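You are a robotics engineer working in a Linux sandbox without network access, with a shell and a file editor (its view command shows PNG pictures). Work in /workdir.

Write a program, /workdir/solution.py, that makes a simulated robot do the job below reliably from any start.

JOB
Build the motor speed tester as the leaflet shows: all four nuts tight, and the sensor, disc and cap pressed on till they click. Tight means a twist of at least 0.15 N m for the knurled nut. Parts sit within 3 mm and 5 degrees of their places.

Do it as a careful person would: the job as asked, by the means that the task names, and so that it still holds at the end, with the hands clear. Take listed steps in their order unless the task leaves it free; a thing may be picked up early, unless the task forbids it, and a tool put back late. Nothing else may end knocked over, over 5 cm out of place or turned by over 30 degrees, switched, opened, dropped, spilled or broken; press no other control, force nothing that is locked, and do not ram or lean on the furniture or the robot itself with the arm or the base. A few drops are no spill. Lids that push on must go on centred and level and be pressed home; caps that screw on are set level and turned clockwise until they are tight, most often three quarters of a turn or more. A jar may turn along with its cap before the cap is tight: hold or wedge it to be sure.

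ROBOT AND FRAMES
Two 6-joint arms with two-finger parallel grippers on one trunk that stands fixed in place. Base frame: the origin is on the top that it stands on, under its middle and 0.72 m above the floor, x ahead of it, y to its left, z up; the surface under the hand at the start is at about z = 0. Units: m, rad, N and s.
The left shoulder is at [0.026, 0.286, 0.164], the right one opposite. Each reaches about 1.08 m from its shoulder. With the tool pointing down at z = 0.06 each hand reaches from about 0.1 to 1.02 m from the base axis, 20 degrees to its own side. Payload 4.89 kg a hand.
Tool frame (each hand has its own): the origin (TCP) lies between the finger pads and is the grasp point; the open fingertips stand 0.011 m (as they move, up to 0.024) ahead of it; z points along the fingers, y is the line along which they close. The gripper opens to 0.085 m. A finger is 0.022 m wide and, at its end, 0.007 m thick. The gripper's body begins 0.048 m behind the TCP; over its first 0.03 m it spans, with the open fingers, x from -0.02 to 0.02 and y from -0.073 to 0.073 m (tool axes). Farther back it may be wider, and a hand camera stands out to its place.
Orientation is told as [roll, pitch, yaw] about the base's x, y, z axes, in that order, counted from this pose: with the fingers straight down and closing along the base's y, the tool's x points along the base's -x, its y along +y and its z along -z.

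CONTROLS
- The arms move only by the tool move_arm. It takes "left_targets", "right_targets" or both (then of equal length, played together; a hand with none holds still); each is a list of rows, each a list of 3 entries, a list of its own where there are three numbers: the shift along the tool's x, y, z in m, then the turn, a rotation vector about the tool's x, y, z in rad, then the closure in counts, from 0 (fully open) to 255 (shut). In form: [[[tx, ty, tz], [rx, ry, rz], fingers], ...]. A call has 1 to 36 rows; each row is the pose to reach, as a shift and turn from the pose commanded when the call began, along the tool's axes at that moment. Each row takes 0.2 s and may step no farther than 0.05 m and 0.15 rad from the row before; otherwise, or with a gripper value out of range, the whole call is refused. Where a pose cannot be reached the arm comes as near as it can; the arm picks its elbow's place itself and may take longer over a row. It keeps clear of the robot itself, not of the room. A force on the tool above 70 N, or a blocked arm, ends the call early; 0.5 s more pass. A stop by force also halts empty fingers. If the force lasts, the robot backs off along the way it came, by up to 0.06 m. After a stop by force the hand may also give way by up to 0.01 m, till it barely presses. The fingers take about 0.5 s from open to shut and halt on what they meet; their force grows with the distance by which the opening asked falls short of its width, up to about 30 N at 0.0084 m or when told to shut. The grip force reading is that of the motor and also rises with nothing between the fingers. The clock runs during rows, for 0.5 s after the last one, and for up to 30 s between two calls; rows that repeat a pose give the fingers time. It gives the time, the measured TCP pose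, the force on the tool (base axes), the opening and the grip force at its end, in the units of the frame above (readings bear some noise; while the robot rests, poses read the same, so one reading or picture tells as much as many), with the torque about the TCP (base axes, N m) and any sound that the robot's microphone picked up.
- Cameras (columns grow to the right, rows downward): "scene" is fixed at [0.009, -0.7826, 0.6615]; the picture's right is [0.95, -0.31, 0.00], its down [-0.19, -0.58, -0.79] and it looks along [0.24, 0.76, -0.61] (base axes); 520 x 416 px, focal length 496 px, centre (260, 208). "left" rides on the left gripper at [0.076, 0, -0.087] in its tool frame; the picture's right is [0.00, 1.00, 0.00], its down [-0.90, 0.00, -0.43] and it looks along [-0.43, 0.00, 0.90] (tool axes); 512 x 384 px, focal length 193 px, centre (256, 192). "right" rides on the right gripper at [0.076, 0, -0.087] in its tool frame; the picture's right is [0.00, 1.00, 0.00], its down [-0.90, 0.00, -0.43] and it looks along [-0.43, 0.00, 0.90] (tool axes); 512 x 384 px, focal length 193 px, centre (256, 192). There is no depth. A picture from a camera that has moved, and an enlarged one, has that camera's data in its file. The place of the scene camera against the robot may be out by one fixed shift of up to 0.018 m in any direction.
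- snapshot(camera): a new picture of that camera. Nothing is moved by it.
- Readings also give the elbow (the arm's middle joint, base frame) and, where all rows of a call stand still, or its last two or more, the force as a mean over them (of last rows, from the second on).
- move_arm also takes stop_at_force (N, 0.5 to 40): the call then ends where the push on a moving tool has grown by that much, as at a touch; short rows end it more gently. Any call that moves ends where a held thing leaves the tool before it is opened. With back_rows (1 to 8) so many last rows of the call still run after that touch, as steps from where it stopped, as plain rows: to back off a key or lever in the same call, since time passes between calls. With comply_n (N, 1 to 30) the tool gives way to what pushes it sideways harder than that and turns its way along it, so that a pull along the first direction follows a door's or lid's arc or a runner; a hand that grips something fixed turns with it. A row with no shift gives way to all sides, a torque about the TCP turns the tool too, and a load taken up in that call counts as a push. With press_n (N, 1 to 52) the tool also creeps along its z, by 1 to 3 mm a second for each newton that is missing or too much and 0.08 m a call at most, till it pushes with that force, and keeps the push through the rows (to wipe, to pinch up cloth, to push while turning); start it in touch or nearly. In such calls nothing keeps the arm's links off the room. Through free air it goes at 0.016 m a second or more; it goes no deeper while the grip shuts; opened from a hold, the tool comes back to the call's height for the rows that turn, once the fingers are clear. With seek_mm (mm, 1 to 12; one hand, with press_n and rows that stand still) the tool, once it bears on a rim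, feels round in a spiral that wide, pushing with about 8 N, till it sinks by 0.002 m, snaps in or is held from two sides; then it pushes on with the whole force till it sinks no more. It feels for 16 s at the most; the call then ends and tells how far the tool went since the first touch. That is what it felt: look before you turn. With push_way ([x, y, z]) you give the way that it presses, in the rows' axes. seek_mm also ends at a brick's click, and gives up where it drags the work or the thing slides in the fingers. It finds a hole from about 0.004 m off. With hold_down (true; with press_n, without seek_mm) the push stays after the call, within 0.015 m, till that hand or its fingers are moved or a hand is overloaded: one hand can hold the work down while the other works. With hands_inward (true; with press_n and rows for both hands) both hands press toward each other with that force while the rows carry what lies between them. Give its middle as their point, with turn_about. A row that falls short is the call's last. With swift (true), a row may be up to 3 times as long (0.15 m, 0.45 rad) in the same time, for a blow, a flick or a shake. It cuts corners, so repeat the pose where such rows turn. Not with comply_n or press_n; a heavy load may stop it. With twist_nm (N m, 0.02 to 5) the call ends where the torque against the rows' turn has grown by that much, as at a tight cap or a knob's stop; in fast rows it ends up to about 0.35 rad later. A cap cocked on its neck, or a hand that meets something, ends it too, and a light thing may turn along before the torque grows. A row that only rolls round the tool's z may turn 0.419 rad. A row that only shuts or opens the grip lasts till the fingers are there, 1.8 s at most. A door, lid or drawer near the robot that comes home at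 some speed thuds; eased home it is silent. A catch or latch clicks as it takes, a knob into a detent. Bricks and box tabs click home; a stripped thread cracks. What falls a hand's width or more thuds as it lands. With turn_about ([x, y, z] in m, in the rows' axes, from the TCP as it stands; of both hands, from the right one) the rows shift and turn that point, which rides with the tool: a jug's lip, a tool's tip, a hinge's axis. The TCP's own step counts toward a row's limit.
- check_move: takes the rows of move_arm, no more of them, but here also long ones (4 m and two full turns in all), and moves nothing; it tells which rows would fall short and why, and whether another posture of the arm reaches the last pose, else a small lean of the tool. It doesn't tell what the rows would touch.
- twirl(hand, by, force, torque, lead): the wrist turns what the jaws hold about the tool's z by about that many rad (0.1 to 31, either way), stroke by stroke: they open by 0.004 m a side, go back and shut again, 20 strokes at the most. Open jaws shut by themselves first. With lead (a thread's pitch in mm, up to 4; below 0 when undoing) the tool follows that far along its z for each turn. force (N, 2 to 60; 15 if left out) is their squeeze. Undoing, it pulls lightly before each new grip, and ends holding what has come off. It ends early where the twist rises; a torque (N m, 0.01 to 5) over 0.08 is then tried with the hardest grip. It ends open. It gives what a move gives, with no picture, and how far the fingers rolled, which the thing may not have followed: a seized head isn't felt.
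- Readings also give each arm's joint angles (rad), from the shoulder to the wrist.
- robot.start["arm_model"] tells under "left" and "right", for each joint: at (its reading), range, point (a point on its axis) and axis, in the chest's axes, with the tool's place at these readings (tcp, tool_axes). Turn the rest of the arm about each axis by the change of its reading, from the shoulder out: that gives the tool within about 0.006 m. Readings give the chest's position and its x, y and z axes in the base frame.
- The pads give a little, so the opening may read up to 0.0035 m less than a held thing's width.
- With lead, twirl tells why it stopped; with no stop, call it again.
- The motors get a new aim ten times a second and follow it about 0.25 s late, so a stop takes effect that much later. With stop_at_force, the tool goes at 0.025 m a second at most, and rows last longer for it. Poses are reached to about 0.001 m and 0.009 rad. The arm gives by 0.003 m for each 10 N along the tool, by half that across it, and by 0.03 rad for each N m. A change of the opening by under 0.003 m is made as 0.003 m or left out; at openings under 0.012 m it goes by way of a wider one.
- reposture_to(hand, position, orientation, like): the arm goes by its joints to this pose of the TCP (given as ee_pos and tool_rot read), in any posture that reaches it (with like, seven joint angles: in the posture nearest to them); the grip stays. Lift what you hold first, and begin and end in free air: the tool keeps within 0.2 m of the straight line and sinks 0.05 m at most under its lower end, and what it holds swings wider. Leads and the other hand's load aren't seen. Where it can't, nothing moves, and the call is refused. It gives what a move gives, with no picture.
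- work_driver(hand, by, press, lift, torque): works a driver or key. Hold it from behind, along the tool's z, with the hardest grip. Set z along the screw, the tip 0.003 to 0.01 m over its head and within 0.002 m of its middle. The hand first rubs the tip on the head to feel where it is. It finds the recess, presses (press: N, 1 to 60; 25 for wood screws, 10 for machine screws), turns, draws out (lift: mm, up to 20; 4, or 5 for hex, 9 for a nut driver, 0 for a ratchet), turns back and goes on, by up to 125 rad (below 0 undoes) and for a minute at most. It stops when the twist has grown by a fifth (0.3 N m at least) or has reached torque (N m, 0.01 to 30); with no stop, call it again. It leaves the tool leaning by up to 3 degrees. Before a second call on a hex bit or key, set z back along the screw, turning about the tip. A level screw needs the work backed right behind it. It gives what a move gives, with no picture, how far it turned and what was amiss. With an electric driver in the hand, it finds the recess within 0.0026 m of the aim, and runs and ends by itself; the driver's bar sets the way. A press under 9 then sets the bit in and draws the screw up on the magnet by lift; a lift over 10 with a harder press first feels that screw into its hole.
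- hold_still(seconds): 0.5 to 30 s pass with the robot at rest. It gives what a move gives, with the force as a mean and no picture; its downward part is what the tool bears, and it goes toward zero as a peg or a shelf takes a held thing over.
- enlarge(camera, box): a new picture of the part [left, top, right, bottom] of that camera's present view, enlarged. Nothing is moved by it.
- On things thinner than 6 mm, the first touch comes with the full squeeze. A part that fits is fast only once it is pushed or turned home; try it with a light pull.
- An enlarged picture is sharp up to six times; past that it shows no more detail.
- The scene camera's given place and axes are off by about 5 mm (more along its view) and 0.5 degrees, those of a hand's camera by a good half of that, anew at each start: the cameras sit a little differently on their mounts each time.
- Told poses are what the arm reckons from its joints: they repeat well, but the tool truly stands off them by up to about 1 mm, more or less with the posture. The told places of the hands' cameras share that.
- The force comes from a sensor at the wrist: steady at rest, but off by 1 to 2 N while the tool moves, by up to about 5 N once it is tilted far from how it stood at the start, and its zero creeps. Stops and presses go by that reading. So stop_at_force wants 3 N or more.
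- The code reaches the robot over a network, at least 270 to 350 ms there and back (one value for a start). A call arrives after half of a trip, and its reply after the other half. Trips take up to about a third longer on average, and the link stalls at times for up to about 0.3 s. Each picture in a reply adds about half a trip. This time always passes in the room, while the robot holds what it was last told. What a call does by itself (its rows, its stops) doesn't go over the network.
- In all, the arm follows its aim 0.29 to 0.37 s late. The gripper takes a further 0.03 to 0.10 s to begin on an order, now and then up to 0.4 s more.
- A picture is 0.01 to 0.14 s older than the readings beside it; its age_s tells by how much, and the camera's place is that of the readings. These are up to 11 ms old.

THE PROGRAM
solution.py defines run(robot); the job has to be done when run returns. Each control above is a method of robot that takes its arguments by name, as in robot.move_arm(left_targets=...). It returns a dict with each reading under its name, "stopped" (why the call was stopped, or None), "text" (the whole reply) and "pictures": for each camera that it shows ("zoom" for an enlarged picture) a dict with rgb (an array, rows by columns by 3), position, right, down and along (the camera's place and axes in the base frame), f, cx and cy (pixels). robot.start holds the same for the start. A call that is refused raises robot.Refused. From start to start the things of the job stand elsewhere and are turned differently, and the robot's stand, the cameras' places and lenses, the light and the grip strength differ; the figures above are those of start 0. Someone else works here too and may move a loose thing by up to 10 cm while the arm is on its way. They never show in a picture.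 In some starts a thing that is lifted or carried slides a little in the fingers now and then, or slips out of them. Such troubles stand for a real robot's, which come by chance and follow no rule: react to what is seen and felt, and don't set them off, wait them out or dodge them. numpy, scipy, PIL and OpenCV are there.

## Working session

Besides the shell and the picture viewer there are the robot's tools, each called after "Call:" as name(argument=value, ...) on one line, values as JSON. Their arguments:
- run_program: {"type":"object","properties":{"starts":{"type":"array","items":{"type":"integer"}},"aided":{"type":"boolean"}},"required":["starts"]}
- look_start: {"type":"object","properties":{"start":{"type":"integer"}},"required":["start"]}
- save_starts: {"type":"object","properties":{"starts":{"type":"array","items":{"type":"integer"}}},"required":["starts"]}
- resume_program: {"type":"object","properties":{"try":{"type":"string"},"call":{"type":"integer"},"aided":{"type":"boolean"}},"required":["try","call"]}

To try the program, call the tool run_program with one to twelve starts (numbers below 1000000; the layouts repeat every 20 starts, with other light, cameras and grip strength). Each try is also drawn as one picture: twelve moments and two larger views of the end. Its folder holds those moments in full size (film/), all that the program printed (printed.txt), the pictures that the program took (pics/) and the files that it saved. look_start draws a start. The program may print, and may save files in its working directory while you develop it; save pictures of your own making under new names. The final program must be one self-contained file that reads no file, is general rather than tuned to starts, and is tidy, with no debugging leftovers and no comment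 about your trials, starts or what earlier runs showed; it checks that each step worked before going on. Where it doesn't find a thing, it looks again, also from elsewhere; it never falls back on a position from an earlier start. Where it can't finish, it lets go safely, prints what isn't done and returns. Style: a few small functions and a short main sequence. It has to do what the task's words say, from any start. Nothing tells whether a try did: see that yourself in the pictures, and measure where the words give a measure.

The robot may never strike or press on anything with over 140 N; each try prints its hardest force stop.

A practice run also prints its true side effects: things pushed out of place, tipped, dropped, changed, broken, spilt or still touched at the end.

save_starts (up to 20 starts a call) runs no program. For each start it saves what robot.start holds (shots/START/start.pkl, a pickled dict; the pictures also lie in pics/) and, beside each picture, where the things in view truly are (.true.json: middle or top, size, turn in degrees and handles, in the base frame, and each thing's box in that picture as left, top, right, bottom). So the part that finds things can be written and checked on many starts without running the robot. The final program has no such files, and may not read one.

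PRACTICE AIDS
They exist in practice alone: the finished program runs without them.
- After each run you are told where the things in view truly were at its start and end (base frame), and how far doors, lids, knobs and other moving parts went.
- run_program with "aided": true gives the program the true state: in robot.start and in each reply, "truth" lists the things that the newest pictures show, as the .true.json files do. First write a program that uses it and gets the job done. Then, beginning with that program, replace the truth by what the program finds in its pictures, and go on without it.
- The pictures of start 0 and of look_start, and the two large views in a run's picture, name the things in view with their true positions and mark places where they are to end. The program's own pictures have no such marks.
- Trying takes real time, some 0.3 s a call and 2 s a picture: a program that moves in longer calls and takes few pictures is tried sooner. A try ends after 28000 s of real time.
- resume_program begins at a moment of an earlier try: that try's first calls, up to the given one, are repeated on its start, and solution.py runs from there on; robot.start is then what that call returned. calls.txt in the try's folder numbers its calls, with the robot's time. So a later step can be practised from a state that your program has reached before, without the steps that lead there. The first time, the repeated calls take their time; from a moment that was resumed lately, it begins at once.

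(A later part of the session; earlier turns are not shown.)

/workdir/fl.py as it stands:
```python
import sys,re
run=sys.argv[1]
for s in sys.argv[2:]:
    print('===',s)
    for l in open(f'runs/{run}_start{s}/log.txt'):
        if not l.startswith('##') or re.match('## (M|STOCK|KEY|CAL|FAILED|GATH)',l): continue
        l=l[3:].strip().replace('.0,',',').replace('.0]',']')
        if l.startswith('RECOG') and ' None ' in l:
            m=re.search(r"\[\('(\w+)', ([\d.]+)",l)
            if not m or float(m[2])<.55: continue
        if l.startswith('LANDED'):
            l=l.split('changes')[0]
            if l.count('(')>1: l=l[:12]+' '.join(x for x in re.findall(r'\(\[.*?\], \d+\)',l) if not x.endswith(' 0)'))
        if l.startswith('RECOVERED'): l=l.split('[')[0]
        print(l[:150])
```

Call:
run_program(starts=[141,142,146,149,150,152,153,154,157,159], aided=true)

```text
start 141: the program ran to its end; ended at 1745 s after 814 calls; force stops 6, the hardest at 88 N; side effects: ts nut0 on the floor; picture: runs/027_start141/film.png
truly, at the start (base frame, m): steel base middle [0.265, 0.457, 0.06], turned -16.0 degrees; square post middle [0.383, 0.703, 0.053], turned -121.0 degrees; square post middle [0.42, 0.68, 0.053], turned -121.0 degrees; square post middle [0.36, 0.665, 0.053], turned -121.0 degrees; square post middle [0.397, 0.642, 0.053], turned -121.0 degrees; top plate middle [0.474, 0.412, 0.019], turned 87.0 degrees; test motor middle [0.315, 0.205, 0.059], turned -12.0 degrees; speed sensor middle [0.261, 0.275, 0.01], turned 178.0 degrees; striped disc middle [0.349, 0.309, 0.009], turned -91.0 degrees; shaft cap middle [0.387, 0.209, 0.01], turned -166.0 degrees; knurled nut middle [0.19, 0.669, 0.007], turned -8.0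 degrees; knurled nut middle [0.215, 0.766, 0.007], turned 110.0 degrees; knurled nut middle [0.218, 0.602, 0.007], turned 34.0 degrees; knurled nut middle [0.309, 0.564, 0.007], turned -15.0 degrees; fuse middle [0.455, 0.092, 0.016], turned -90.0 degrees; fuse middle [0.491, 0.092, 0.016], turned -90.0 degrees
truly, at the end (base frame, m): steel base middle [0.474, 0.288, 0.062], turned -22.0 degrees; square post middle [0.558, 0.28, 0.059], turned 176.0 degrees; square post middle [0.54, 0.235, 0.059], turned 1.0 degrees; square post middle [0.409, 0.34, 0.062], turned -106.0 degrees; square post middle [0.391, 0.294, 0.062], turned -110.0 degrees; top plate middle [0.475, 0.287, 0.113], turned 158.0 degrees; test motor middle [0.365, 0.405, 0.02], turned -8.0 degrees; speed sensor middle [0.318, 0.215, 0.01], turned -160.0 degrees; striped disc middle [0.347, 0.302, 0.009], turned -96.0 degrees; shaft cap middle [0.387, 0.209, 0.01], turned -166.0 degrees; knurled nut middle [0.54, 0.235, 0.125], turned 41.0 degrees; knurled nut middle [0.392, 0.294, 0.127], turned -59.0 degrees; knurled nut middle [0.411, 0.341, 0.127], turned -131.0 degrees; relay middle [0.419, 0.138, 0.013], turned -90.0 degrees; motor driver middle [0.367, 0.138, 0.012], turned -90.0 degrees; fuse middle [0.455, 0.092, 0.016], turned -90.0 degrees

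start 142: the program ran to its end; ended at 528 s after 242 calls; force stops 0; side effects: none; picture: runs/027_start142/film.png
truly, at the start (base frame, m): steel base middle [0.252, -0.086, 0.06], turned 129.0 degrees; square post middle [0.358, 0.12, 0.053], turned -53.0 degrees; square post middle [0.393, 0.146, 0.053], turned -53.0 degrees; square post middle [0.384, 0.085, 0.053], turned -53.0 degrees; square post middle [0.42, 0.111, 0.053], turned -53.0 degrees; top plate middle [0.47, -0.1, 0.02], turned -90.0 degrees; test motor middle [0.438, -0.333, 0.059], turned 170.0 degrees; speed sensor middle [0.31, -0.23, 0.01], turned -101.0 degrees; striped disc middle [0.288, -0.357, 0.009], turned 4.0 degrees; shaft cap middle [0.439, -0.402, 0.01], turned -180.0 degrees; knurled nut middle [0.209, 0.09, 0.007], turned 63.0 degrees; knurled nut middle [0.403, -0.064, 0.007], turned -166.0 degrees; knurled nut middle [0.498, 0.055, 0.007], turned -26.0 degrees; knurled nut middle [0.286, 0.25, 0.007], turned -65.0 degrees; relay middle [0.419, -0.462, 0.013], turned -90.0 degrees; speed tester leaflet middle [0.632, -0.086, 0.133], turned -92.0 degrees
truly, at the end (base frame, m): steel base middle [0.252, -0.086, 0.06], turned 129.0 degrees; square post middle [0.283, -0.164, 0.059], turned -51.0 degrees; square post middle [0.182, -0.039, 0.059], turned -146.0 degrees; square post middle [0.322, -0.133, 0.059], turned -51.0 degrees; square post middle [0.221, -0.008, 0.059], turned -141.0 degrees; top plate middle [0.239, -0.102, 0.075], turned -56.0 degrees; test motor middle [0.438, -0.333, 0.059], turned 170.0 degrees; speed sensor middle [0.31, -0.23, 0.01], turned -101.0 degrees; striped disc middle [0.288, -0.357, 0.009], turned 4.0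 degrees; shaft cap middle [0.439, -0.402, 0.01], turned -180.0 degrees; knurled nut middle [0.209, 0.09, 0.007], turned 63.0 degrees; knurled nut middle [0.403, -0.064, 0.007], turned -166.0 degrees; knurled nut middle [0.498, 0.055, 0.007], turned -26.0 degrees; knurled nut middle [0.286, 0.25, 0.007], turned -65.0 degrees; relay middle [0.419, -0.462, 0.013], turned -90.0 degrees; fuse middle [0.491, -0.508, 0.016], turned -90.0 degrees

start 146: the program ran to its end; ended at 2364 s after 1126 calls; force stops 0; side effects: none; picture: runs/027_start146/film.png
truly, at the start (base frame, m): steel base middle [0.295, 0.517, 0.06], turned -84.0 degrees; square post middle [0.379, 0.755, 0.053], turned -97.0 degrees; square post middle [0.423, 0.75, 0.053], turned -97.0 degrees; square post middle [0.374, 0.712, 0.053], turned -97.0 degrees; square post middle [0.417, 0.706, 0.053], turned -97.0 degrees; top plate middle [0.142, 0.728, 0.008], turned 102.0 degrees; test motor middle [0.379, 0.325, 0.059], turned 82.0 degrees; striped disc middle [0.27, 0.312, 0.009], turned -89.0 degrees; shaft cap middle [0.199, 0.415, 0.01], turned 96.0 degrees; knurled nut middle [0.311, 0.847, 0.007], turned -35.0 degrees; knurled nut middle [0.369, 0.838, 0.007], turned -90.0 degrees; knurled nut middle [0.42, 0.643, 0.007], turned -138.0 degrees; knurled nut middle [0.321, 0.708, 0.007], turned 135.0 degrees; control board leaflet middle [0.576, -0.04, 0.133], turned -90.0 degrees; fuse middle [0.441, 0.142, 0.016], turned -90.0 degrees; fuse middle [0.405, 0.142, 0.016], turned -90.0 degrees
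truly, at the end (base frame, m): steel base middle [0.317, 0.521, 0.06], turned -69.0 degrees; square post middle [0.265, 0.587, 0.059], turned -70.0 degrees; square post middle [0.313, 0.605, 0.059], turned -70.0 degrees; square post middle [0.322, 0.438, 0.059], turned -160.0 degrees; square post middle [0.369, 0.455, 0.059], turned -159.0 degrees; top plate middle [0.317, 0.522, 0.112], turned 111.0 degrees; test motor middle [0.317, 0.522, 0.102], turned 111.0 degrees; striped disc middle [0.317, 0.522, 0.138], turned 111.0 degrees; shaft cap middle [0.317, 0.522, 0.157], turned -123.0 degrees; knurled nut middle [0.312, 0.605, 0.124], turned -144.0 degrees; knurled nut middle [0.295, 0.591, 0.021], turned -85.0 degrees; knurled nut middle [0.322, 0.437, 0.124], turned -2.0 degrees; knurled nut middle [0.368, 0.455, 0.124], turned 0.0 degrees; plate rest middle [0.42, 0.55, 0.006], turned -90.0 degrees; speed tester leaflet middle [0.569, 0.582, 0.133], turned -90.0 degrees; peg board middle [0.398, 0.731, 0.013], turned -97.0 degrees

start 149: the program ran to its end; ended at 1820 s after 834 calls; force stops 1, the hardest at 70 N; side effects: none; picture: runs/027_start149/film.png
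truly, at the start (base frame, m): steel base middle [0.351, -0.13, 0.06], turned -74.0 degrees; square post middle [0.396, 0.112, 0.053], turned -58.0 degrees; square post middle [0.434, 0.135, 0.053], turned -58.0 degrees; square post middle [0.42, 0.075, 0.053], turned -58.0 degrees; square post middle [0.457, 0.098, 0.053], turned -58.0 degrees; top plate middle [0.418, 0.248, 0.008], turned 172.0 degrees; test motor middle [0.522, -0.387, 0.059], turned -129.0 degrees; speed sensor middle [0.437, -0.293, 0.01], turned 171.0 degrees; striped disc middle [0.267, -0.381, 0.009], turned 169.0 degrees; shaft cap middle [0.167, -0.276, 0.01], turned 20.0 degrees; knurled nut middle [0.224, -0.01, 0.007], turned -174.0 degrees; knurled nut middle [0.332, 0.076, 0.007], turned 119.0 degrees; knurled nut middle [0.476, 0.192, 0.007], turned 65.0 degrees; knurled nut middle [0.226, -0.165, 0.007], turned 91.0 degrees; speed tester leaflet middle [0.626, -0.106, 0.133], turned -87.0 degrees; plate rest middle [0.47, -0.1, 0.006], turned -90.0 degrees
truly, at the end (base frame, m): steel base middle [0.312, -0.142, 0.06], turned -77.0 degrees; square post middle [0.305, -0.225, 0.059], turned -76.0 degrees; square post middle [0.27, -0.07, 0.059], turned 104.0 degrees; square post middle [0.353, -0.214, 0.059], turned -163.0 degrees; square post middle [0.318, -0.058, 0.059], turned 11.0 degrees; top plate middle [0.312, -0.142, 0.112], turned -77.0 degrees; test motor middle [0.312, -0.142, 0.102], turned -77.0 degrees; speed sensor middle [0.304, -0.104, 0.115], turned -78.0 degrees; striped disc middle [0.312, -0.142, 0.138], turned -77.0 degrees; shaft cap middle [0.312, -0.142, 0.157], turned -95.0 degrees; knurled nut middle [0.354, -0.214, 0.124], turned 8.0 degrees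; knurled nut middle [0.318, -0.059, 0.124], turned -140.0 degrees; knurled nut middle [0.305, -0.226, 0.124], turned 145.0 degrees; knurled nut middle [0.246, -0.266, 0.007], turned -164.0 degrees; plate rest middle [0.47, -0.1, 0.006], turned -90.0 degrees; speed tester leaflet middle [0.632, -0.1, 0.133], turned -89.0 degrees

start 150: the program ran to its end; ended at 1442 s after 675 calls; force stops 0; side effects: none; picture: runs/027_start150/film.png
truly, at the start (base frame, m): steel base middle [0.316, 0.502, 0.06], turned 51.0 degrees; square post middle [0.352, 0.698, 0.053], turned -100.0 degrees; square post middle [0.395, 0.69, 0.053], turned -100.0 degrees; square post middle [0.344, 0.655, 0.053], turned -100.0 degrees; square post middle [0.387, 0.647, 0.053], turned -100.0 degrees; top plate middle [0.471, 0.444, 0.02], turned -91.0 degrees; test motor middle [0.234, 0.337, 0.059], turned 102.0 degrees; speed sensor middle [0.33, 0.205, 0.01], turned 88.0 degrees; striped disc middle [0.436, 0.257, 0.009], turned -15.0 degrees; knurled nut middle [0.22, 0.709, 0.007], turned -135.0 degrees; knurled nut middle [0.493, 0.673, 0.007], turned -6.0 degrees; knurled nut middle [0.227, 0.817, 0.007], turned 132.0 degrees; knurled nut middle [0.17, 0.515, 0.007], turned 180.0 degrees; fuse middle [0.455, 0.092, 0.016], turned -90.0 degrees; fuse middle [0.491, 0.092, 0.016], turned -90.0 degrees; relay middle [0.419, 0.138, 0.013], turned -90.0 degrees
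truly, at the end (base frame, m): steel base middle [0.359, 0.481, 0.06], turned 83.0 degrees; square post middle [0.343, 0.564, 0.059], turned -97.0 degrees; square post middle [0.393, 0.558, 0.059], turned -96.0 degrees; square post middle [0.325, 0.404, 0.059], turned 173.0 degrees; square post middle [0.375, 0.398, 0.059], turned 173.0 degrees; top plate middle [0.359, 0.482, 0.112], turned -97.0 degrees; test motor middle [0.128, 0.818, 0.02], turned -83.0 degrees; speed sensor middle [0.364, 0.52, 0.115], turned -97.0 degrees; striped disc middle [0.436, 0.257, 0.009], turned -15.0 degrees; knurled nut middle [0.325, 0.405, 0.124], turned -29.0 degrees; knurled nut middle [0.393, 0.558, 0.124], turned -141.0 degrees; knurled nut middle [0.343, 0.564, 0.124], turned -106.0 degrees; knurled nut middle [0.374, 0.399, 0.124], turned 61.0 degrees; speed tester leaflet middle [0.63, 0.536, 0.133], turned -93.0 degrees; peg board middle [0.37, 0.673, 0.013], turned -100.0 degrees; plate rest middle [0.471, 0.444, 0.006], turned -91.0 degrees

start 152: the program ran to its end; ended at 1663 s after 732 calls; force stops 0; side effects: none; picture: runs/027_start152/film.png
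truly, at the start (base frame, m): steel base middle [0.365, 0.519, 0.06], turned -85.0 degrees; square post middle [0.398, 0.733, 0.053], turned -64.0 degrees; square post middle [0.438, 0.753, 0.053], turned -64.0 degrees; square post middle [0.418, 0.694, 0.053], turned -64.0 degrees; square post middle [0.457, 0.713, 0.053], turned -64.0 degrees; top plate middle [0.468, 0.485, 0.02], turned -90.0 degrees; test motor middle [0.236, 0.357, 0.059], turned 161.0 degrees; speed sensor middle [0.326, 0.333, 0.01], turned 128.0 degrees; shaft cap middle [0.388, 0.297, 0.01], turned 149.0 degrees; knurled nut middle [0.25, 0.56, 0.007], turned -100.0 degrees; knurled nut middle [0.226, 0.459, 0.007], turned 27.0 degrees; knurled nut middle [0.311, 0.688, 0.007], turned 119.0 degrees; knurled nut middle [0.197, 0.592, 0.007], turned -129.0 degrees; relay middle [0.367, 0.084, 0.013], turned -90.0 degrees; fuse middle [0.455, 0.092, 0.016], turned -90.0 degrees; motor driver middle [0.315, 0.084, 0.012], turned -90.0 degrees
truly, at the end (base frame, m): steel base middle [0.365, 0.519, 0.06], turned -85.0 degrees; square post middle [0.347, 0.437, 0.059], turned -84.0 degrees; square post middle [0.332, 0.596, 0.059], turned -84.0 degrees; square post middle [0.382, 0.601, 0.059], turned -174.0 degrees; top plate middle [0.365, 0.519, 0.112], turned -85.0 degrees; test motor middle [0.365, 0.52, 0.102], turned -85.0 degrees; speed sensor middle [0.362, 0.558, 0.115], turned -86.0 degrees; striped disc middle [0.48, 0.61, 0.009], turned -166.0 degrees; shaft cap middle [0.388, 0.297, 0.01], turned 149.0 degrees; knurled nut middle [0.332, 0.596, 0.124], turned -74.0 degrees; knurled nut middle [0.382, 0.601, 0.124], turned -48.0 degrees; knurled nut middle [0.347, 0.437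, 0.124], turned 22.0 degrees; knurled nut middle [0.397, 0.442, 0.124], turned 42.0 degrees; control board leaflet middle [0.626, -0.09, 0.133], turned -90.0 degrees; fuse middle [0.491, 0.092, 0.016], turned -90.0 degrees; fuse middle [0.455, 0.092, 0.016], turned -90.0 degrees

start 153: the program ran to its end; ended at 2425 s after 1283 calls; force stops 0; side effects: none; picture: runs/027_start153/film.png
truly, at the start (base frame, m): steel base middle [0.328, -0.114, 0.06], turned -108.0 degrees; square post middle [0.428, 0.092, 0.053], turned -82.0 degrees; square post middle [0.471, 0.099, 0.053], turned -82.0 degrees; square post middle [0.434, 0.049, 0.053], turned -82.0 degrees; square post middle [0.478, 0.055, 0.053], turned -82.0 degrees; top plate middle [0.458, -0.113, 0.02], turned -94.0 degrees; test motor middle [0.478, -0.255, 0.059], turned -2.0 degrees; speed sensor middle [0.538, -0.374, 0.01], turned -138.0 degrees; striped disc middle [0.337, -0.336, 0.009], turned 129.0 degrees; shaft cap middle [0.457, -0.394, 0.01], turned -158.0 degrees; knurled nut middle [0.398, 0.177, 0.007], turned 7.0 degrees; knurled nut middle [0.301, 0.061, 0.007], turned -118.0 degrees; knurled nut middle [0.291, 0.115, 0.007], turned 25.0 degrees; knurled nut middle [0.341, 0.176, 0.007], turned 11.0 degrees; speed tester leaflet middle [0.626, -0.1, 0.133], turned -90.0 degrees; fuse middle [0.491, -0.508, 0.016], turned -90.0 degrees
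truly, at the end (base frame, m): steel base middle [0.328, -0.114, 0.06], turned -107.0 degrees; square post middle [0.28, -0.182, 0.059], turned -107.0 degrees; square post middle [0.328, -0.03, 0.059], turned 162.0 degrees; square post middle [0.375, -0.045, 0.059], turned -108.0 degrees; square post middle [0.328, -0.198, 0.059], turned 163.0 degrees; top plate middle [0.328, -0.114, 0.112], turned -107.0 degrees; test motor middle [0.328, -0.114, 0.102], turned -107.0 degrees; speed sensor middle [0.34, -0.077, 0.115], turned -109.0 degrees; striped disc middle [0.244, -0.381, 0.009], turned 133.0 degrees; shaft cap middle [0.457, -0.394, 0.01], turned -158.0 degrees; knurled nut middle [0.314, 0.12, 0.011], turned -91.0 degrees; knurled nut middle [0.26, -0.088, 0.011], turned 157.0 degrees; knurled nut middle [0.328, -0.198, 0.124], turned 134.0 degrees; knurled nut middle [0.28, -0.183, 0.124], turned -149.0 degrees; motor driver middle [0.315, -0.462, 0.012], turned -90.0 degrees; motor driver middle [0.315, -0.516, 0.012], turned -90.0 degrees

start 154: the program ran to its end; ended at 1883 s after 870 calls; force stops 0; side effects: none; picture: runs/027_start154/film.png
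truly, at the start (base frame, m): steel base middle [0.353, 0.487, 0.06], turned 87.0 degrees; square post middle [0.394, 0.741, 0.053], turned -109.0 degrees; square post middle [0.435, 0.727, 0.053], turned -109.0 degrees; square post middle [0.379, 0.7, 0.053], turned -109.0 degrees; square post middle [0.421, 0.685, 0.053], turned -109.0 degrees; top plate middle [0.465, 0.516, 0.02], turned -87.0 degrees; test motor middle [0.31, 0.202, 0.059], turned 175.0 degrees; striped disc middle [0.284, 0.302, 0.009], turned -98.0 degrees; shaft cap middle [0.377, 0.237, 0.01], turned -87.0 degrees; knurled nut middle [0.243, 0.487, 0.007], turned 48.0 degrees; knurled nut middle [0.327, 0.732, 0.007], turned 62.0 degrees; knurled nut middle [0.568, 0.807, 0.007], turned 62.0 degrees; knurled nut middle [0.211, 0.555, 0.007], turned 33.0 degrees; control board leaflet middle [0.626, -0.09, 0.133], turned -90.0 degrees; fuse middle [0.491, 0.092, 0.016], turned -90.0 degrees; fuse middle [0.455, 0.092, 0.016], turned -90.0 degrees
truly, at the end (base frame, m): steel base middle [0.353, 0.486, 0.06], turned 87.0 degrees; square post middle [0.332, 0.568, 0.059], turned -93.0 degrees; square post middle [0.323, 0.408, 0.059], turned -93.0 degrees; square post middle [0.382, 0.565, 0.059], turned 177.0 degrees; square post middle [0.374, 0.405, 0.059], turned 85.0 degrees; top plate middle [0.353, 0.487, 0.112], turned -93.0 degrees; test motor middle [0.353, 0.487, 0.102], turned -93.0 degrees; speed sensor middle [0.355, 0.526, 0.115], turned 87.0 degrees; striped disc middle [0.353, 0.487, 0.138], turned -93.0 degrees; shaft cap middle [0.353, 0.487, 0.157], turned 55.0 degrees; knurled nut middle [0.373, 0.405, 0.124], turned -9.0 degrees; knurled nut middle [0.323, 0.408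, 0.124], turned -68.0 degrees; knurled nut middle [0.332, 0.568, 0.124], turned 35.0 degrees; knurled nut middle [0.382, 0.565, 0.124], turned -147.0 degrees; plate rest middle [0.465, 0.516, 0.006], turned -87.0 degrees; speed tester leaflet middle [0.622, 0.488, 0.133], turned -91.0 degrees

start 157: the program ran to its end; ended at 1271 s after 480 calls; force stops 0; side effects: ts nut0 is still touched; picture: runs/027_start157/film.png
truly, at the start (base frame, m): steel base middle [0.313, -0.152, 0.06], turned 174.0 degrees; square post middle [0.389, 0.042, 0.053], turned -82.0 degrees; square post middle [0.432, 0.049, 0.053], turned -82.0 degrees; square post middle [0.395, -0.001, 0.053], turned -82.0 degrees; square post middle [0.439, 0.005, 0.053], turned -82.0 degrees; top plate middle [0.188, 0.037, 0.008], turned -87.0 degrees; test motor middle [0.406, -0.284, 0.059], turned 95.0 degrees; speed sensor middle [0.412, -0.36, 0.01], turned 132.0 degrees; striped disc middle [0.246, -0.342, 0.009], turned 142.0 degrees; shaft cap middle [0.477, -0.337, 0.01], turned -167.0 degrees; knurled nut middle [0.216, 0.144, 0.007], turned -176.0 degrees; knurled nut middle [0.156, -0.123, 0.007], turned -9.0 degrees; knurled nut middle [0.188, 0.03, 0.007], turned -106.0 degrees; knurled nut middle [0.318, -0.052, 0.007], turned 27.0 degrees; control board leaflet middle [0.626, -0.69, 0.133], turned -90.0 degrees; speed tester leaflet middle [0.622, -0.135, 0.133], turned -88.0 degrees
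truly, at the end (base frame, m): steel base middle [0.313, -0.152, 0.06], turned 174.0 degrees; square post middle [0.39, -0.185, 0.059], turned -6.0 degrees; square post middle [0.231, -0.168, 0.059], turned -97.0 degrees; square post middle [0.396, -0.137, 0.059], turned -6.0 degrees; square post middle [0.236, -0.119, 0.059], turned -96.0 degrees; top plate middle [0.313, -0.152, 0.112], turned 174.0 degrees; test motor middle [0.406, -0.284, 0.059], turned 95.0 degrees; speed sensor middle [0.412, -0.36, 0.01], turned 132.0 degrees; striped disc middle [0.246, -0.342, 0.009], turned 142.0 degrees; shaft cap middle [0.477, -0.337, 0.01], turned -167.0 degrees; knurled nut middle [0.299, 0.021, 0.058], turned 119.0 degrees; knurled nut middle [0.236, -0.119, 0.124], turned -146.0 degrees; knurled nut middle [0.39, -0.186, 0.124], turned 17.0 degrees; knurled nut middle [0.395, -0.136, 0.124], turned -62.0 degrees; peg board middle [0.415, 0.025, 0.013], turned -82.0 degrees; plate rest middle [0.47, -0.1, 0.006], turned -90.0 degrees

start 159: the program ran to its end; ended at 1349 s after 610 calls; force stops 0; side effects: none; picture: runs/027_start159/film.png
truly, at the start (base frame, m): steel base middle [0.341, 0.613, 0.06], turned -100.0 degrees; square post middle [0.368, 0.86, 0.053], turned -120.0 degrees; square post middle [0.406, 0.838, 0.053], turned -120.0 degrees; square post middle [0.346, 0.821, 0.053], turned -120.0 degrees; square post middle [0.384, 0.8, 0.053], turned -120.0 degrees; top plate middle [0.469, 0.609, 0.02], turned -90.0 degrees; test motor middle [0.23, 0.389, 0.059], turned -152.0 degrees; speed sensor middle [0.321, 0.424, 0.01], turned -177.0 degrees; striped disc middle [0.406, 0.411, 0.009], turned 166.0 degrees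; shaft cap middle [0.365, 0.313, 0.01], turned -84.0 degrees; knurled nut middle [0.275, 0.749, 0.007], turned 166.0 degrees; knurled nut middle [0.232, 0.803, 0.007], turned -16.0 degrees; knurled nut middle [0.235, 0.651, 0.007], turned -18.0 degrees; knurled nut middle [0.191, 0.507, 0.007], turned 109.0 degrees; control board leaflet middle [0.626, 0.01, 0.133], turned -90.0 degrees; fuse middle [0.491, 0.192, 0.016], turned -90.0 degrees
truly, at the end (base frame, m): steel base middle [0.341, 0.613, 0.06], turned -100.0 degrees; square post middle [0.33, 0.695, 0.059], turned 80.0 degrees; square post middle [0.38, 0.687, 0.059], turned 80.0 degrees; square post middle [0.302, 0.539, 0.059], turned 171.0 degrees; square post middle [0.351, 0.53, 0.059], turned 79.0 degrees; top plate middle [0.341, 0.613, 0.112], turned -100.0 degrees; test motor middle [0.411, 0.585, 0.02], turned 173.0 degrees; speed sensor middle [0.348, 0.651, 0.115], turned 79.0 degrees; striped disc middle [0.406, 0.411, 0.009], turned 166.0 degrees; knurled nut middle [0.331, 0.696, 0.124], turned -103.0 degrees; knurled nut middle [0.302, 0.538, 0.124], turned 103.0 degrees; knurled nut middle [0.38, 0.687, 0.124], turned -123.0 degrees; peg board middle [0.376, 0.829, 0.013], turned -120.0 degrees; plate rest middle [0.469, 0.609, 0.006], turned -90.0 degrees; speed tester leaflet middle [0.637, 0.624, 0.133], turned -91.0 degrees; orange banana plug middle [0.279, 1.005, 0.006], turned -90.0 degrees
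```

```bash
cd /workdir; sed -i "s/if not m or float(m\[2\])<.55: continue/if not m or float(m[2])<.75: continue/" fl.py; python3 fl.py 027 141 149 157 142 | grep -v -E "^(LEFT|CONFIRM|STEP|FITTED .* 0|ERR .* let fall|SOUGHT post|PRESSED)"
```

```text
=== 141
DRAG <base [264.9, 457, 0] yaw-15.7 tilt0.0 s0.00> 23 <base [317.7, 511.6, 0] yaw-72.4 tilt0.0 s0.00> <base [-71, 25, 69.7] yaw0.0 tilt37.2 s0.00> <nu
PUT <nut [254.8, 655.1, 0] yaw-59.9 tilt0.0 s0.00>
ERR post the nut is no longer there
DRAG <base [264.9, 457, 0] yaw-15.6 tilt0.0 s0.00> 23 <base [317.7, 511.7, 0] yaw-72.3 tilt0.0 s0.00> <base [-71, 25, 69.7] yaw0.0 tilt37.2 s0.00> <nu
PUT <nut [435.3, 565.3, 0] yaw59.8 tilt0.0 s0.00>
LANDED post 
FITTED post 1
DROPPED post 8/8 [0.317, 0.594, 0.238]
LANDED post ([0.296, 0.697, 0.008], 90)
RECOG 151 post [344, 599] None [('POST_DOWN', 0.76), ('POST_DOWN', 0.61), ('POST_DOWN', 0.59)]
RECOG 163 post [262, 651] <POST_DOWN [296.5, 697.1, -0.1] yaw109.8 tilt4.0 s0.96> [('POST_DOWN', 1.0), ('POST_DOWN', 1.0), ('POST_DOWN', 0.96)]
PUT <post [149.4, 820.3, 0] yaw120.0 tilt0.0 s0.00>
FITTED post 1
RECOG 205 post [397, 643] <post [420, 680.6, 7.6] yaw58.0 tilt0.0 s1.00> [('UP', 1.0), ('UP', 0.8), ('UP', 0.73)]
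RECOG 233 post [360, 666] <post [382.3, 703.1, 7.9] yaw30.0 tilt0.0 s1.00> [('UP', 1.0), ('UP', 1.0), ('UP', 0.75)]
DROPPED nut 13/18 [0.261, 0.592, 0.178]
LANDED nut [
RECOG 308 nut [258, 649] <nut [254.6, 655.5, 0] yaw0.0 tilt0.0 s0.98> [('UP', 0.98), ('UP', 0.98), ('UP', 0.77)]
FITTED nut 1
PUT <nut [284.9, 715.2, 0] yaw60.1 tilt0.0 s0.00>
DROPPED nut 5/5 [0.315, 0.594, 0.178]
LANDED nut [([-0.204, 0.792, -0.713], 180)
RECOG 375 nut [356, 565] None [('NUT_LEANING', 0.79), ('NUT_LEANING', 0.44), ('NUT_LEANING', 0.35)]
RECOG 381 nut [376, 507] <nut [435.2, 565.3, 0] yaw0.0 tilt0.0 s1.00> [('UP', 1.0), ('UP', 1.0), ('UP', 0.79)]
FITTED nut 1
RECOG 405 nut [214, 765] <nut [214.5, 765.5, 0] yaw0.0 tilt0.0 s0.85> [('UP', 0.85), ('UP', 0.85), ('UP', 0.71)]
RECOG 435 nut [492, 81] None [('NUT_DOWN', 0.76), ('NUT_DOWN', 0.69), ('NUT_DOWN', 0.69)]
RECOG 473 nut [334, 463] <NUT_LEANING [323.6, 420.6, 108.4] yaw122.1 tilt0.0 s0.78> [('UP', 0.79), ('NUT_LEANING', 0.78), ('NUT_LEANING', 0.75)]
ERR nut the arm did not get there
ERR nut the part slipped out of the fingers
LANDED nut [([-0.204, 0.792, -0.713], 180) ([0.541, 0.235, 0.125], 1) ([0.392, 0.293, 0.127], 1) ([0.411, 0.34, 0.128], 1)
ERR nut no nut is to be seen within reach
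LANDED nut [([-0.204, 0.792, -0.713], 180) ([0.541, 0.235, 0.125], 1) ([0.392, 0.293, 0.127], 1) ([0.411, 0.34, 0.128], 1)
ERR nut no nut is to be seen within reach
LOST nut
LANDED motor [([0.315, 0.205, 0.059], 0)] 
DROPPED motor 10/19 [0.354, 0.401, 0.262]
LANDED motor [([0.365, 0.405, 0.02], 88)] 
RECOG 659 motor [348, 393] <MOTOR_DOWN [370.6, 425.7, 0] yaw76.0 tilt0.0 s0.64> [('MOTOR_DOWN', 0.71), ('MOTOR_DOWN', 0.64), ('MOTOR_DOWN', 0.53)]
ERR motor something is in the fingers' way
LANDED motor [([0.365, 0.405, 0.02], 88)] 
ERR motor no motor is to be seen within reach
LOST motor
LANDED sensor [([0.261, 0.275, 0.01], 0)] 
DROPPED sensor 6/21 [0.341, 0.315, 0.178]
LANDED sensor [([0.318, 0.215, 0.01], 180)] 
RECOG 771 sensor [326, 215] <SENSOR_OVER [317.5, 215.1, 0] yaw20.3 tilt0.0 s0.92> [('SENSOR_OVER', 0.95), ('SENSOR_OVER', 0.92), ('SENSOR_OVER', 0.91)
ERR sensor the arm did not get there
LANDED sensor [([0.318, 0.215, 0.01], 180)] 
RECOG 806 sensor [326, 213] <SENSOR_OVER [317.6, 215.2, 0] yaw20.2 tilt0.0 s0.91> [('SENSOR_OVER', 0.95), ('SENSOR_OVER', 0.91), ('SENSOR_OVER', 0.91)
ERR sensor something is in the fingers' way
LOST sensor
=== 149
DROPPED post 9/17 [0.389, 0.002, 0.238]
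LANDED post ([0.467, 0.036, 0.008], 90)
RECOG 101 post [464, 24] <POST_DOWN [468, 37.1, 0] yaw27.5 tilt0.0 s1.00> [('POST_DOWN', 1.0), ('POST_DOWN', 1.0), ('POST_DOWN', 1.0)]
RECOG 107 post [504, 70] <POST_DOWN [468, 37.1, 0] yaw27.4 tilt0.0 s1.00> [('POST_DOWN', 1.0), ('POST_DOWN', 1.0), ('POST_DOWN', 1.0)]
RECOG 113 post [468, 128] None [('UP', 1.0), ('UP', 0.79), ('UP', 0.77)]
RECOG 115 post [365, -177] None [('UP', 1.0), ('UP', 0.96), ('UP', 0.71)]
RECOG 117 post [338, -81] None [('POST_DOWN', 1.0), ('POST_DOWN', 0.56), ('UP', 0.48)]
RECOG 127 post [421, 78] <POST_DOWN [467.9, 36.9, 0] yaw27.5 tilt0.0 s1.00> [('POST_DOWN', 1.0), ('POST_DOWN', 1.0), ('POST_DOWN', 1.0)]
PUT <POST_DOWN [270.3, 40.3, 0] yaw120.1 tilt0.0 s0.00>
PUT <post [240.4, 84.8, 0] yaw60.3 tilt0.0 s0.00>
FITTED post 1
RECOG 183 post [398, 115] <post [434.7, 136.8, 6.8] yaw32.2 tilt0.0 s1.00> [('UP', 1.0), ('UP', 1.0), ('UP', 0.93)]
DROPPED post 7/17 [0.366, 0.033, 0.238]
LANDED post 
RECOG 218 post [384, 66] <post [391.7, 69.2, 0] yaw-4.3 tilt0.0 s1.00> [('UP', 1.0), ('UP', 1.0), ('UP', 1.0)]
PUT <post [300, 25.4, 0] yaw-120.0 tilt0.0 s0.00>
FITTED post 1
DROPPED nut 5/6 [0.35, -0.213, 0.178]
LANDED nut [([0.248, -0.266, 0.007], 180)
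RECOG 327 nut [436, -186] None [('NUT_DOWN', 0.92), ('UP', 0.92), ('NUT_DOWN', 0.91)]
RECOG 333 nut [254, -262] None [('UP', 0.9), ('UP', 0.85), ('NUT_LEANING', 0.67)]
RECOG 347 nut [468, 130] <nut [476.8, 193.2, 0] yaw0.0 tilt0.0 s0.86> [('UP', 0.96), ('UP', 0.94), ('NUT_LEANING', 0.9)]
FITTED nut 1
RECOG 389 nut [248, -266] None [('UP', 0.92), ('UP', 0.9), ('NUT_LEANING', 0.71)]
RECOG 409 nut [248, -266] None [('UP', 0.92), ('UP', 0.88), ('NUT_LEANING', 0.6)]
RECOG 415 nut [436, -186] <NUT_LEANING [391.6, -204.1, 107.6] yaw40.2 tilt0.0 s0.67> [('NUT_DOWN', 0.91), ('NUT_DOWN', 0.91), ('UP', 0.9)]
RECOG 421 nut [254, -262] None [('UP', 0.92), ('UP', 0.9), ('NUT_LEANING', 0.67)]
RECOG 441 nut [365, -177] None [('NUT_LEANING', 1.0), ('UP', 0.69), ('NUT_LEANING', 0.42)]
ERR nut no nut is to be seen within reach
LANDED nut [([0.248, -0.266, 0.007], 180)
RECOG 467 nut [434, -182] None [('UP', 0.94), ('NUT_LEANING', 0.94), ('NUT_DOWN', 0.77)]
RECOG 475 nut [250, -262] None [('UP', 0.9), ('UP', 0.88), ('NUT_LEANING', 0.62)]
RECOG 497 nut [365, -177] <NUT_LEANING [346.1, -219.7, 109.2] yaw64.4 tilt0.0 s0.65> [('NUT_LEANING', 0.93), ('UP', 0.67), ('NUT_LEANING', 0.65)]
ERR nut the arm did not get there
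ERR nut the part slipped out of the fingers
LANDED nut [([0.325, -0.308, 0.124], 12) ([0.349, -0.15, 0.124], 12) ([0.277, -0.301, 0.133], 12) ([0.248, -0.266, 0.007], 180)
RECOG 564 nut [365, -177] <nut [351.3, -149.7, 116] yaw0.0 tilt0.0 s0.62> [('NUT_LEANING', 0.67), ('UP', 0.62), ('UP', 0.56)]
ERR nut the part slipped out of the fingers
LOST nut
LANDED motor [([0.522, -0.387, 0.059], 0)] 
FITTED motor 1
DROPPED sensor 7/20 [0.376, -0.204, 0.227]
LANDED sensor [([0.399, -0.237, 0.01], 0)] 
RECOG 650 sensor [416, -232] <sensor [400.4, -236, 0] yaw17.8 tilt0.0 s1.00> [('UP', 1.0), ('UP', 1.0), ('UP', 1.0)]
PUT <sensor [480.8, -229.8, 0] yaw30.0 tilt0.0 s0.00>
FITTED sensor 1
PUT <disc [284.6, 54.7, 0] yaw-150.0 tilt0.0 s0.00>
PUT <cap [330.4, -305.2, 0] yaw-150.1 tilt0.0 s0.00>
DROPPED cap 5/8 [0.312, -0.141, 0.217]
LANDED cap [([0.335, -0.269, 0.013], 90)] 
RECOG 768 cap [266, -168] None [('CAP_DOWN', 0.78), ('UP', 0.19), ('UP', 0.0)]
RECOG 776 cap [344, -272] <CAP_DOWN [336.4, -268.4, 0] yaw103.6 tilt0.0 s0.64> [('CAP_DOWN', 0.72), ('CAP_DOWN', 0.71), ('CAP_DOWN', 0.71)]
PUT <CAP_DOWN [405, -289.5, 0] yaw-89.9 tilt0.0 s0.00>
RECOG 797 cap [405, -290] <CAP_DOWN [404, -288.4, 0] yaw-90.2 tilt0.0 s0.65> [('CAP_DOWN', 0.71), ('CAP_DOWN', 0.71), ('CAP_DOWN', 0.7)]
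PUT <cap [405.4, -305.2, 0] yaw90.0 tilt0.0 s0.00>
FITTED cap 1
=== 157
DROPPED top plate 5/16 [0.245, -0.007, 0.171]
LANDED top plate [([0.221, 0.015, 0.015], 13)] 
RECOG 145 top plate [248, 2] <top plate [219.4, 16.2, 7.5] yaw-113.4 tilt12.0 s0.96> [('UP', 0.99), ('UP', 0.99), ('UP', 0.96)]
FITTED top plate 1
DROPPED nut 10/10 [0.395, -0.136, 0.178]
LANDED nut [([0.264, 0.014, 0.007], 180)
RECOG 210 nut [270, 14] <nut [317.4, -51.3, 0] yaw0.0 tilt0.0 s1.00> [('UP', 1.0), ('UP', 1.0), ('UP', 0.9)]
FITTED nut 1
RECOG 252 nut [156, -122] <nut [155.2, -122.5, 0] yaw0.0 tilt0.0 s0.94> [('UP', 0.94), ('UP', 0.93), ('UP', 0.92)]
RECOG 276 nut [264, 14] None [('UP', 0.85), ('UP', 0.83), ('NUT_LEANING', 0.73)]
RECOG 286 nut [186, 30] None [('UP', 0.75), ('UP', 0.73), ('NUT_LEANING', 0.62)]
RECOG 314 nut [270, 14] <NUT_OVER [264, 14.1, 0] yaw0.0 tilt0.0 s0.60> [('UP', 0.85), ('UP', 0.83), ('NUT_LEANING', 0.62)]
ERR nut something lies under the nut
ERR nut something lies under the nut
ERR nut something lies under the nut
ERR nut something lies under the nut
LOST nut
ERR motor something lies under the nut
ERR motor something lies under the nut
ERR motor something lies under the nut
LOST motor
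ERR sensor something lies under the nut
ERR sensor something lies under the nut
ERR sensor something lies under the nut
LOST sensor
=== 142
DROPPED top plate 7/9 [0.187, -0.138, 0.171]
LANDED top plate [([0.239, -0.102, 0.075], 36)] 
ERR top plate no top plate is to be seen within reach
LANDED top plate [([0.239, -0.102, 0.075], 36)] 
ERR top plate no top plate is to be seen within reach
LANDED top plate [([0.239, -0.102, 0.075], 36)] 
ERR top plate no top plate is to be seen within reach
LOST top plate
```

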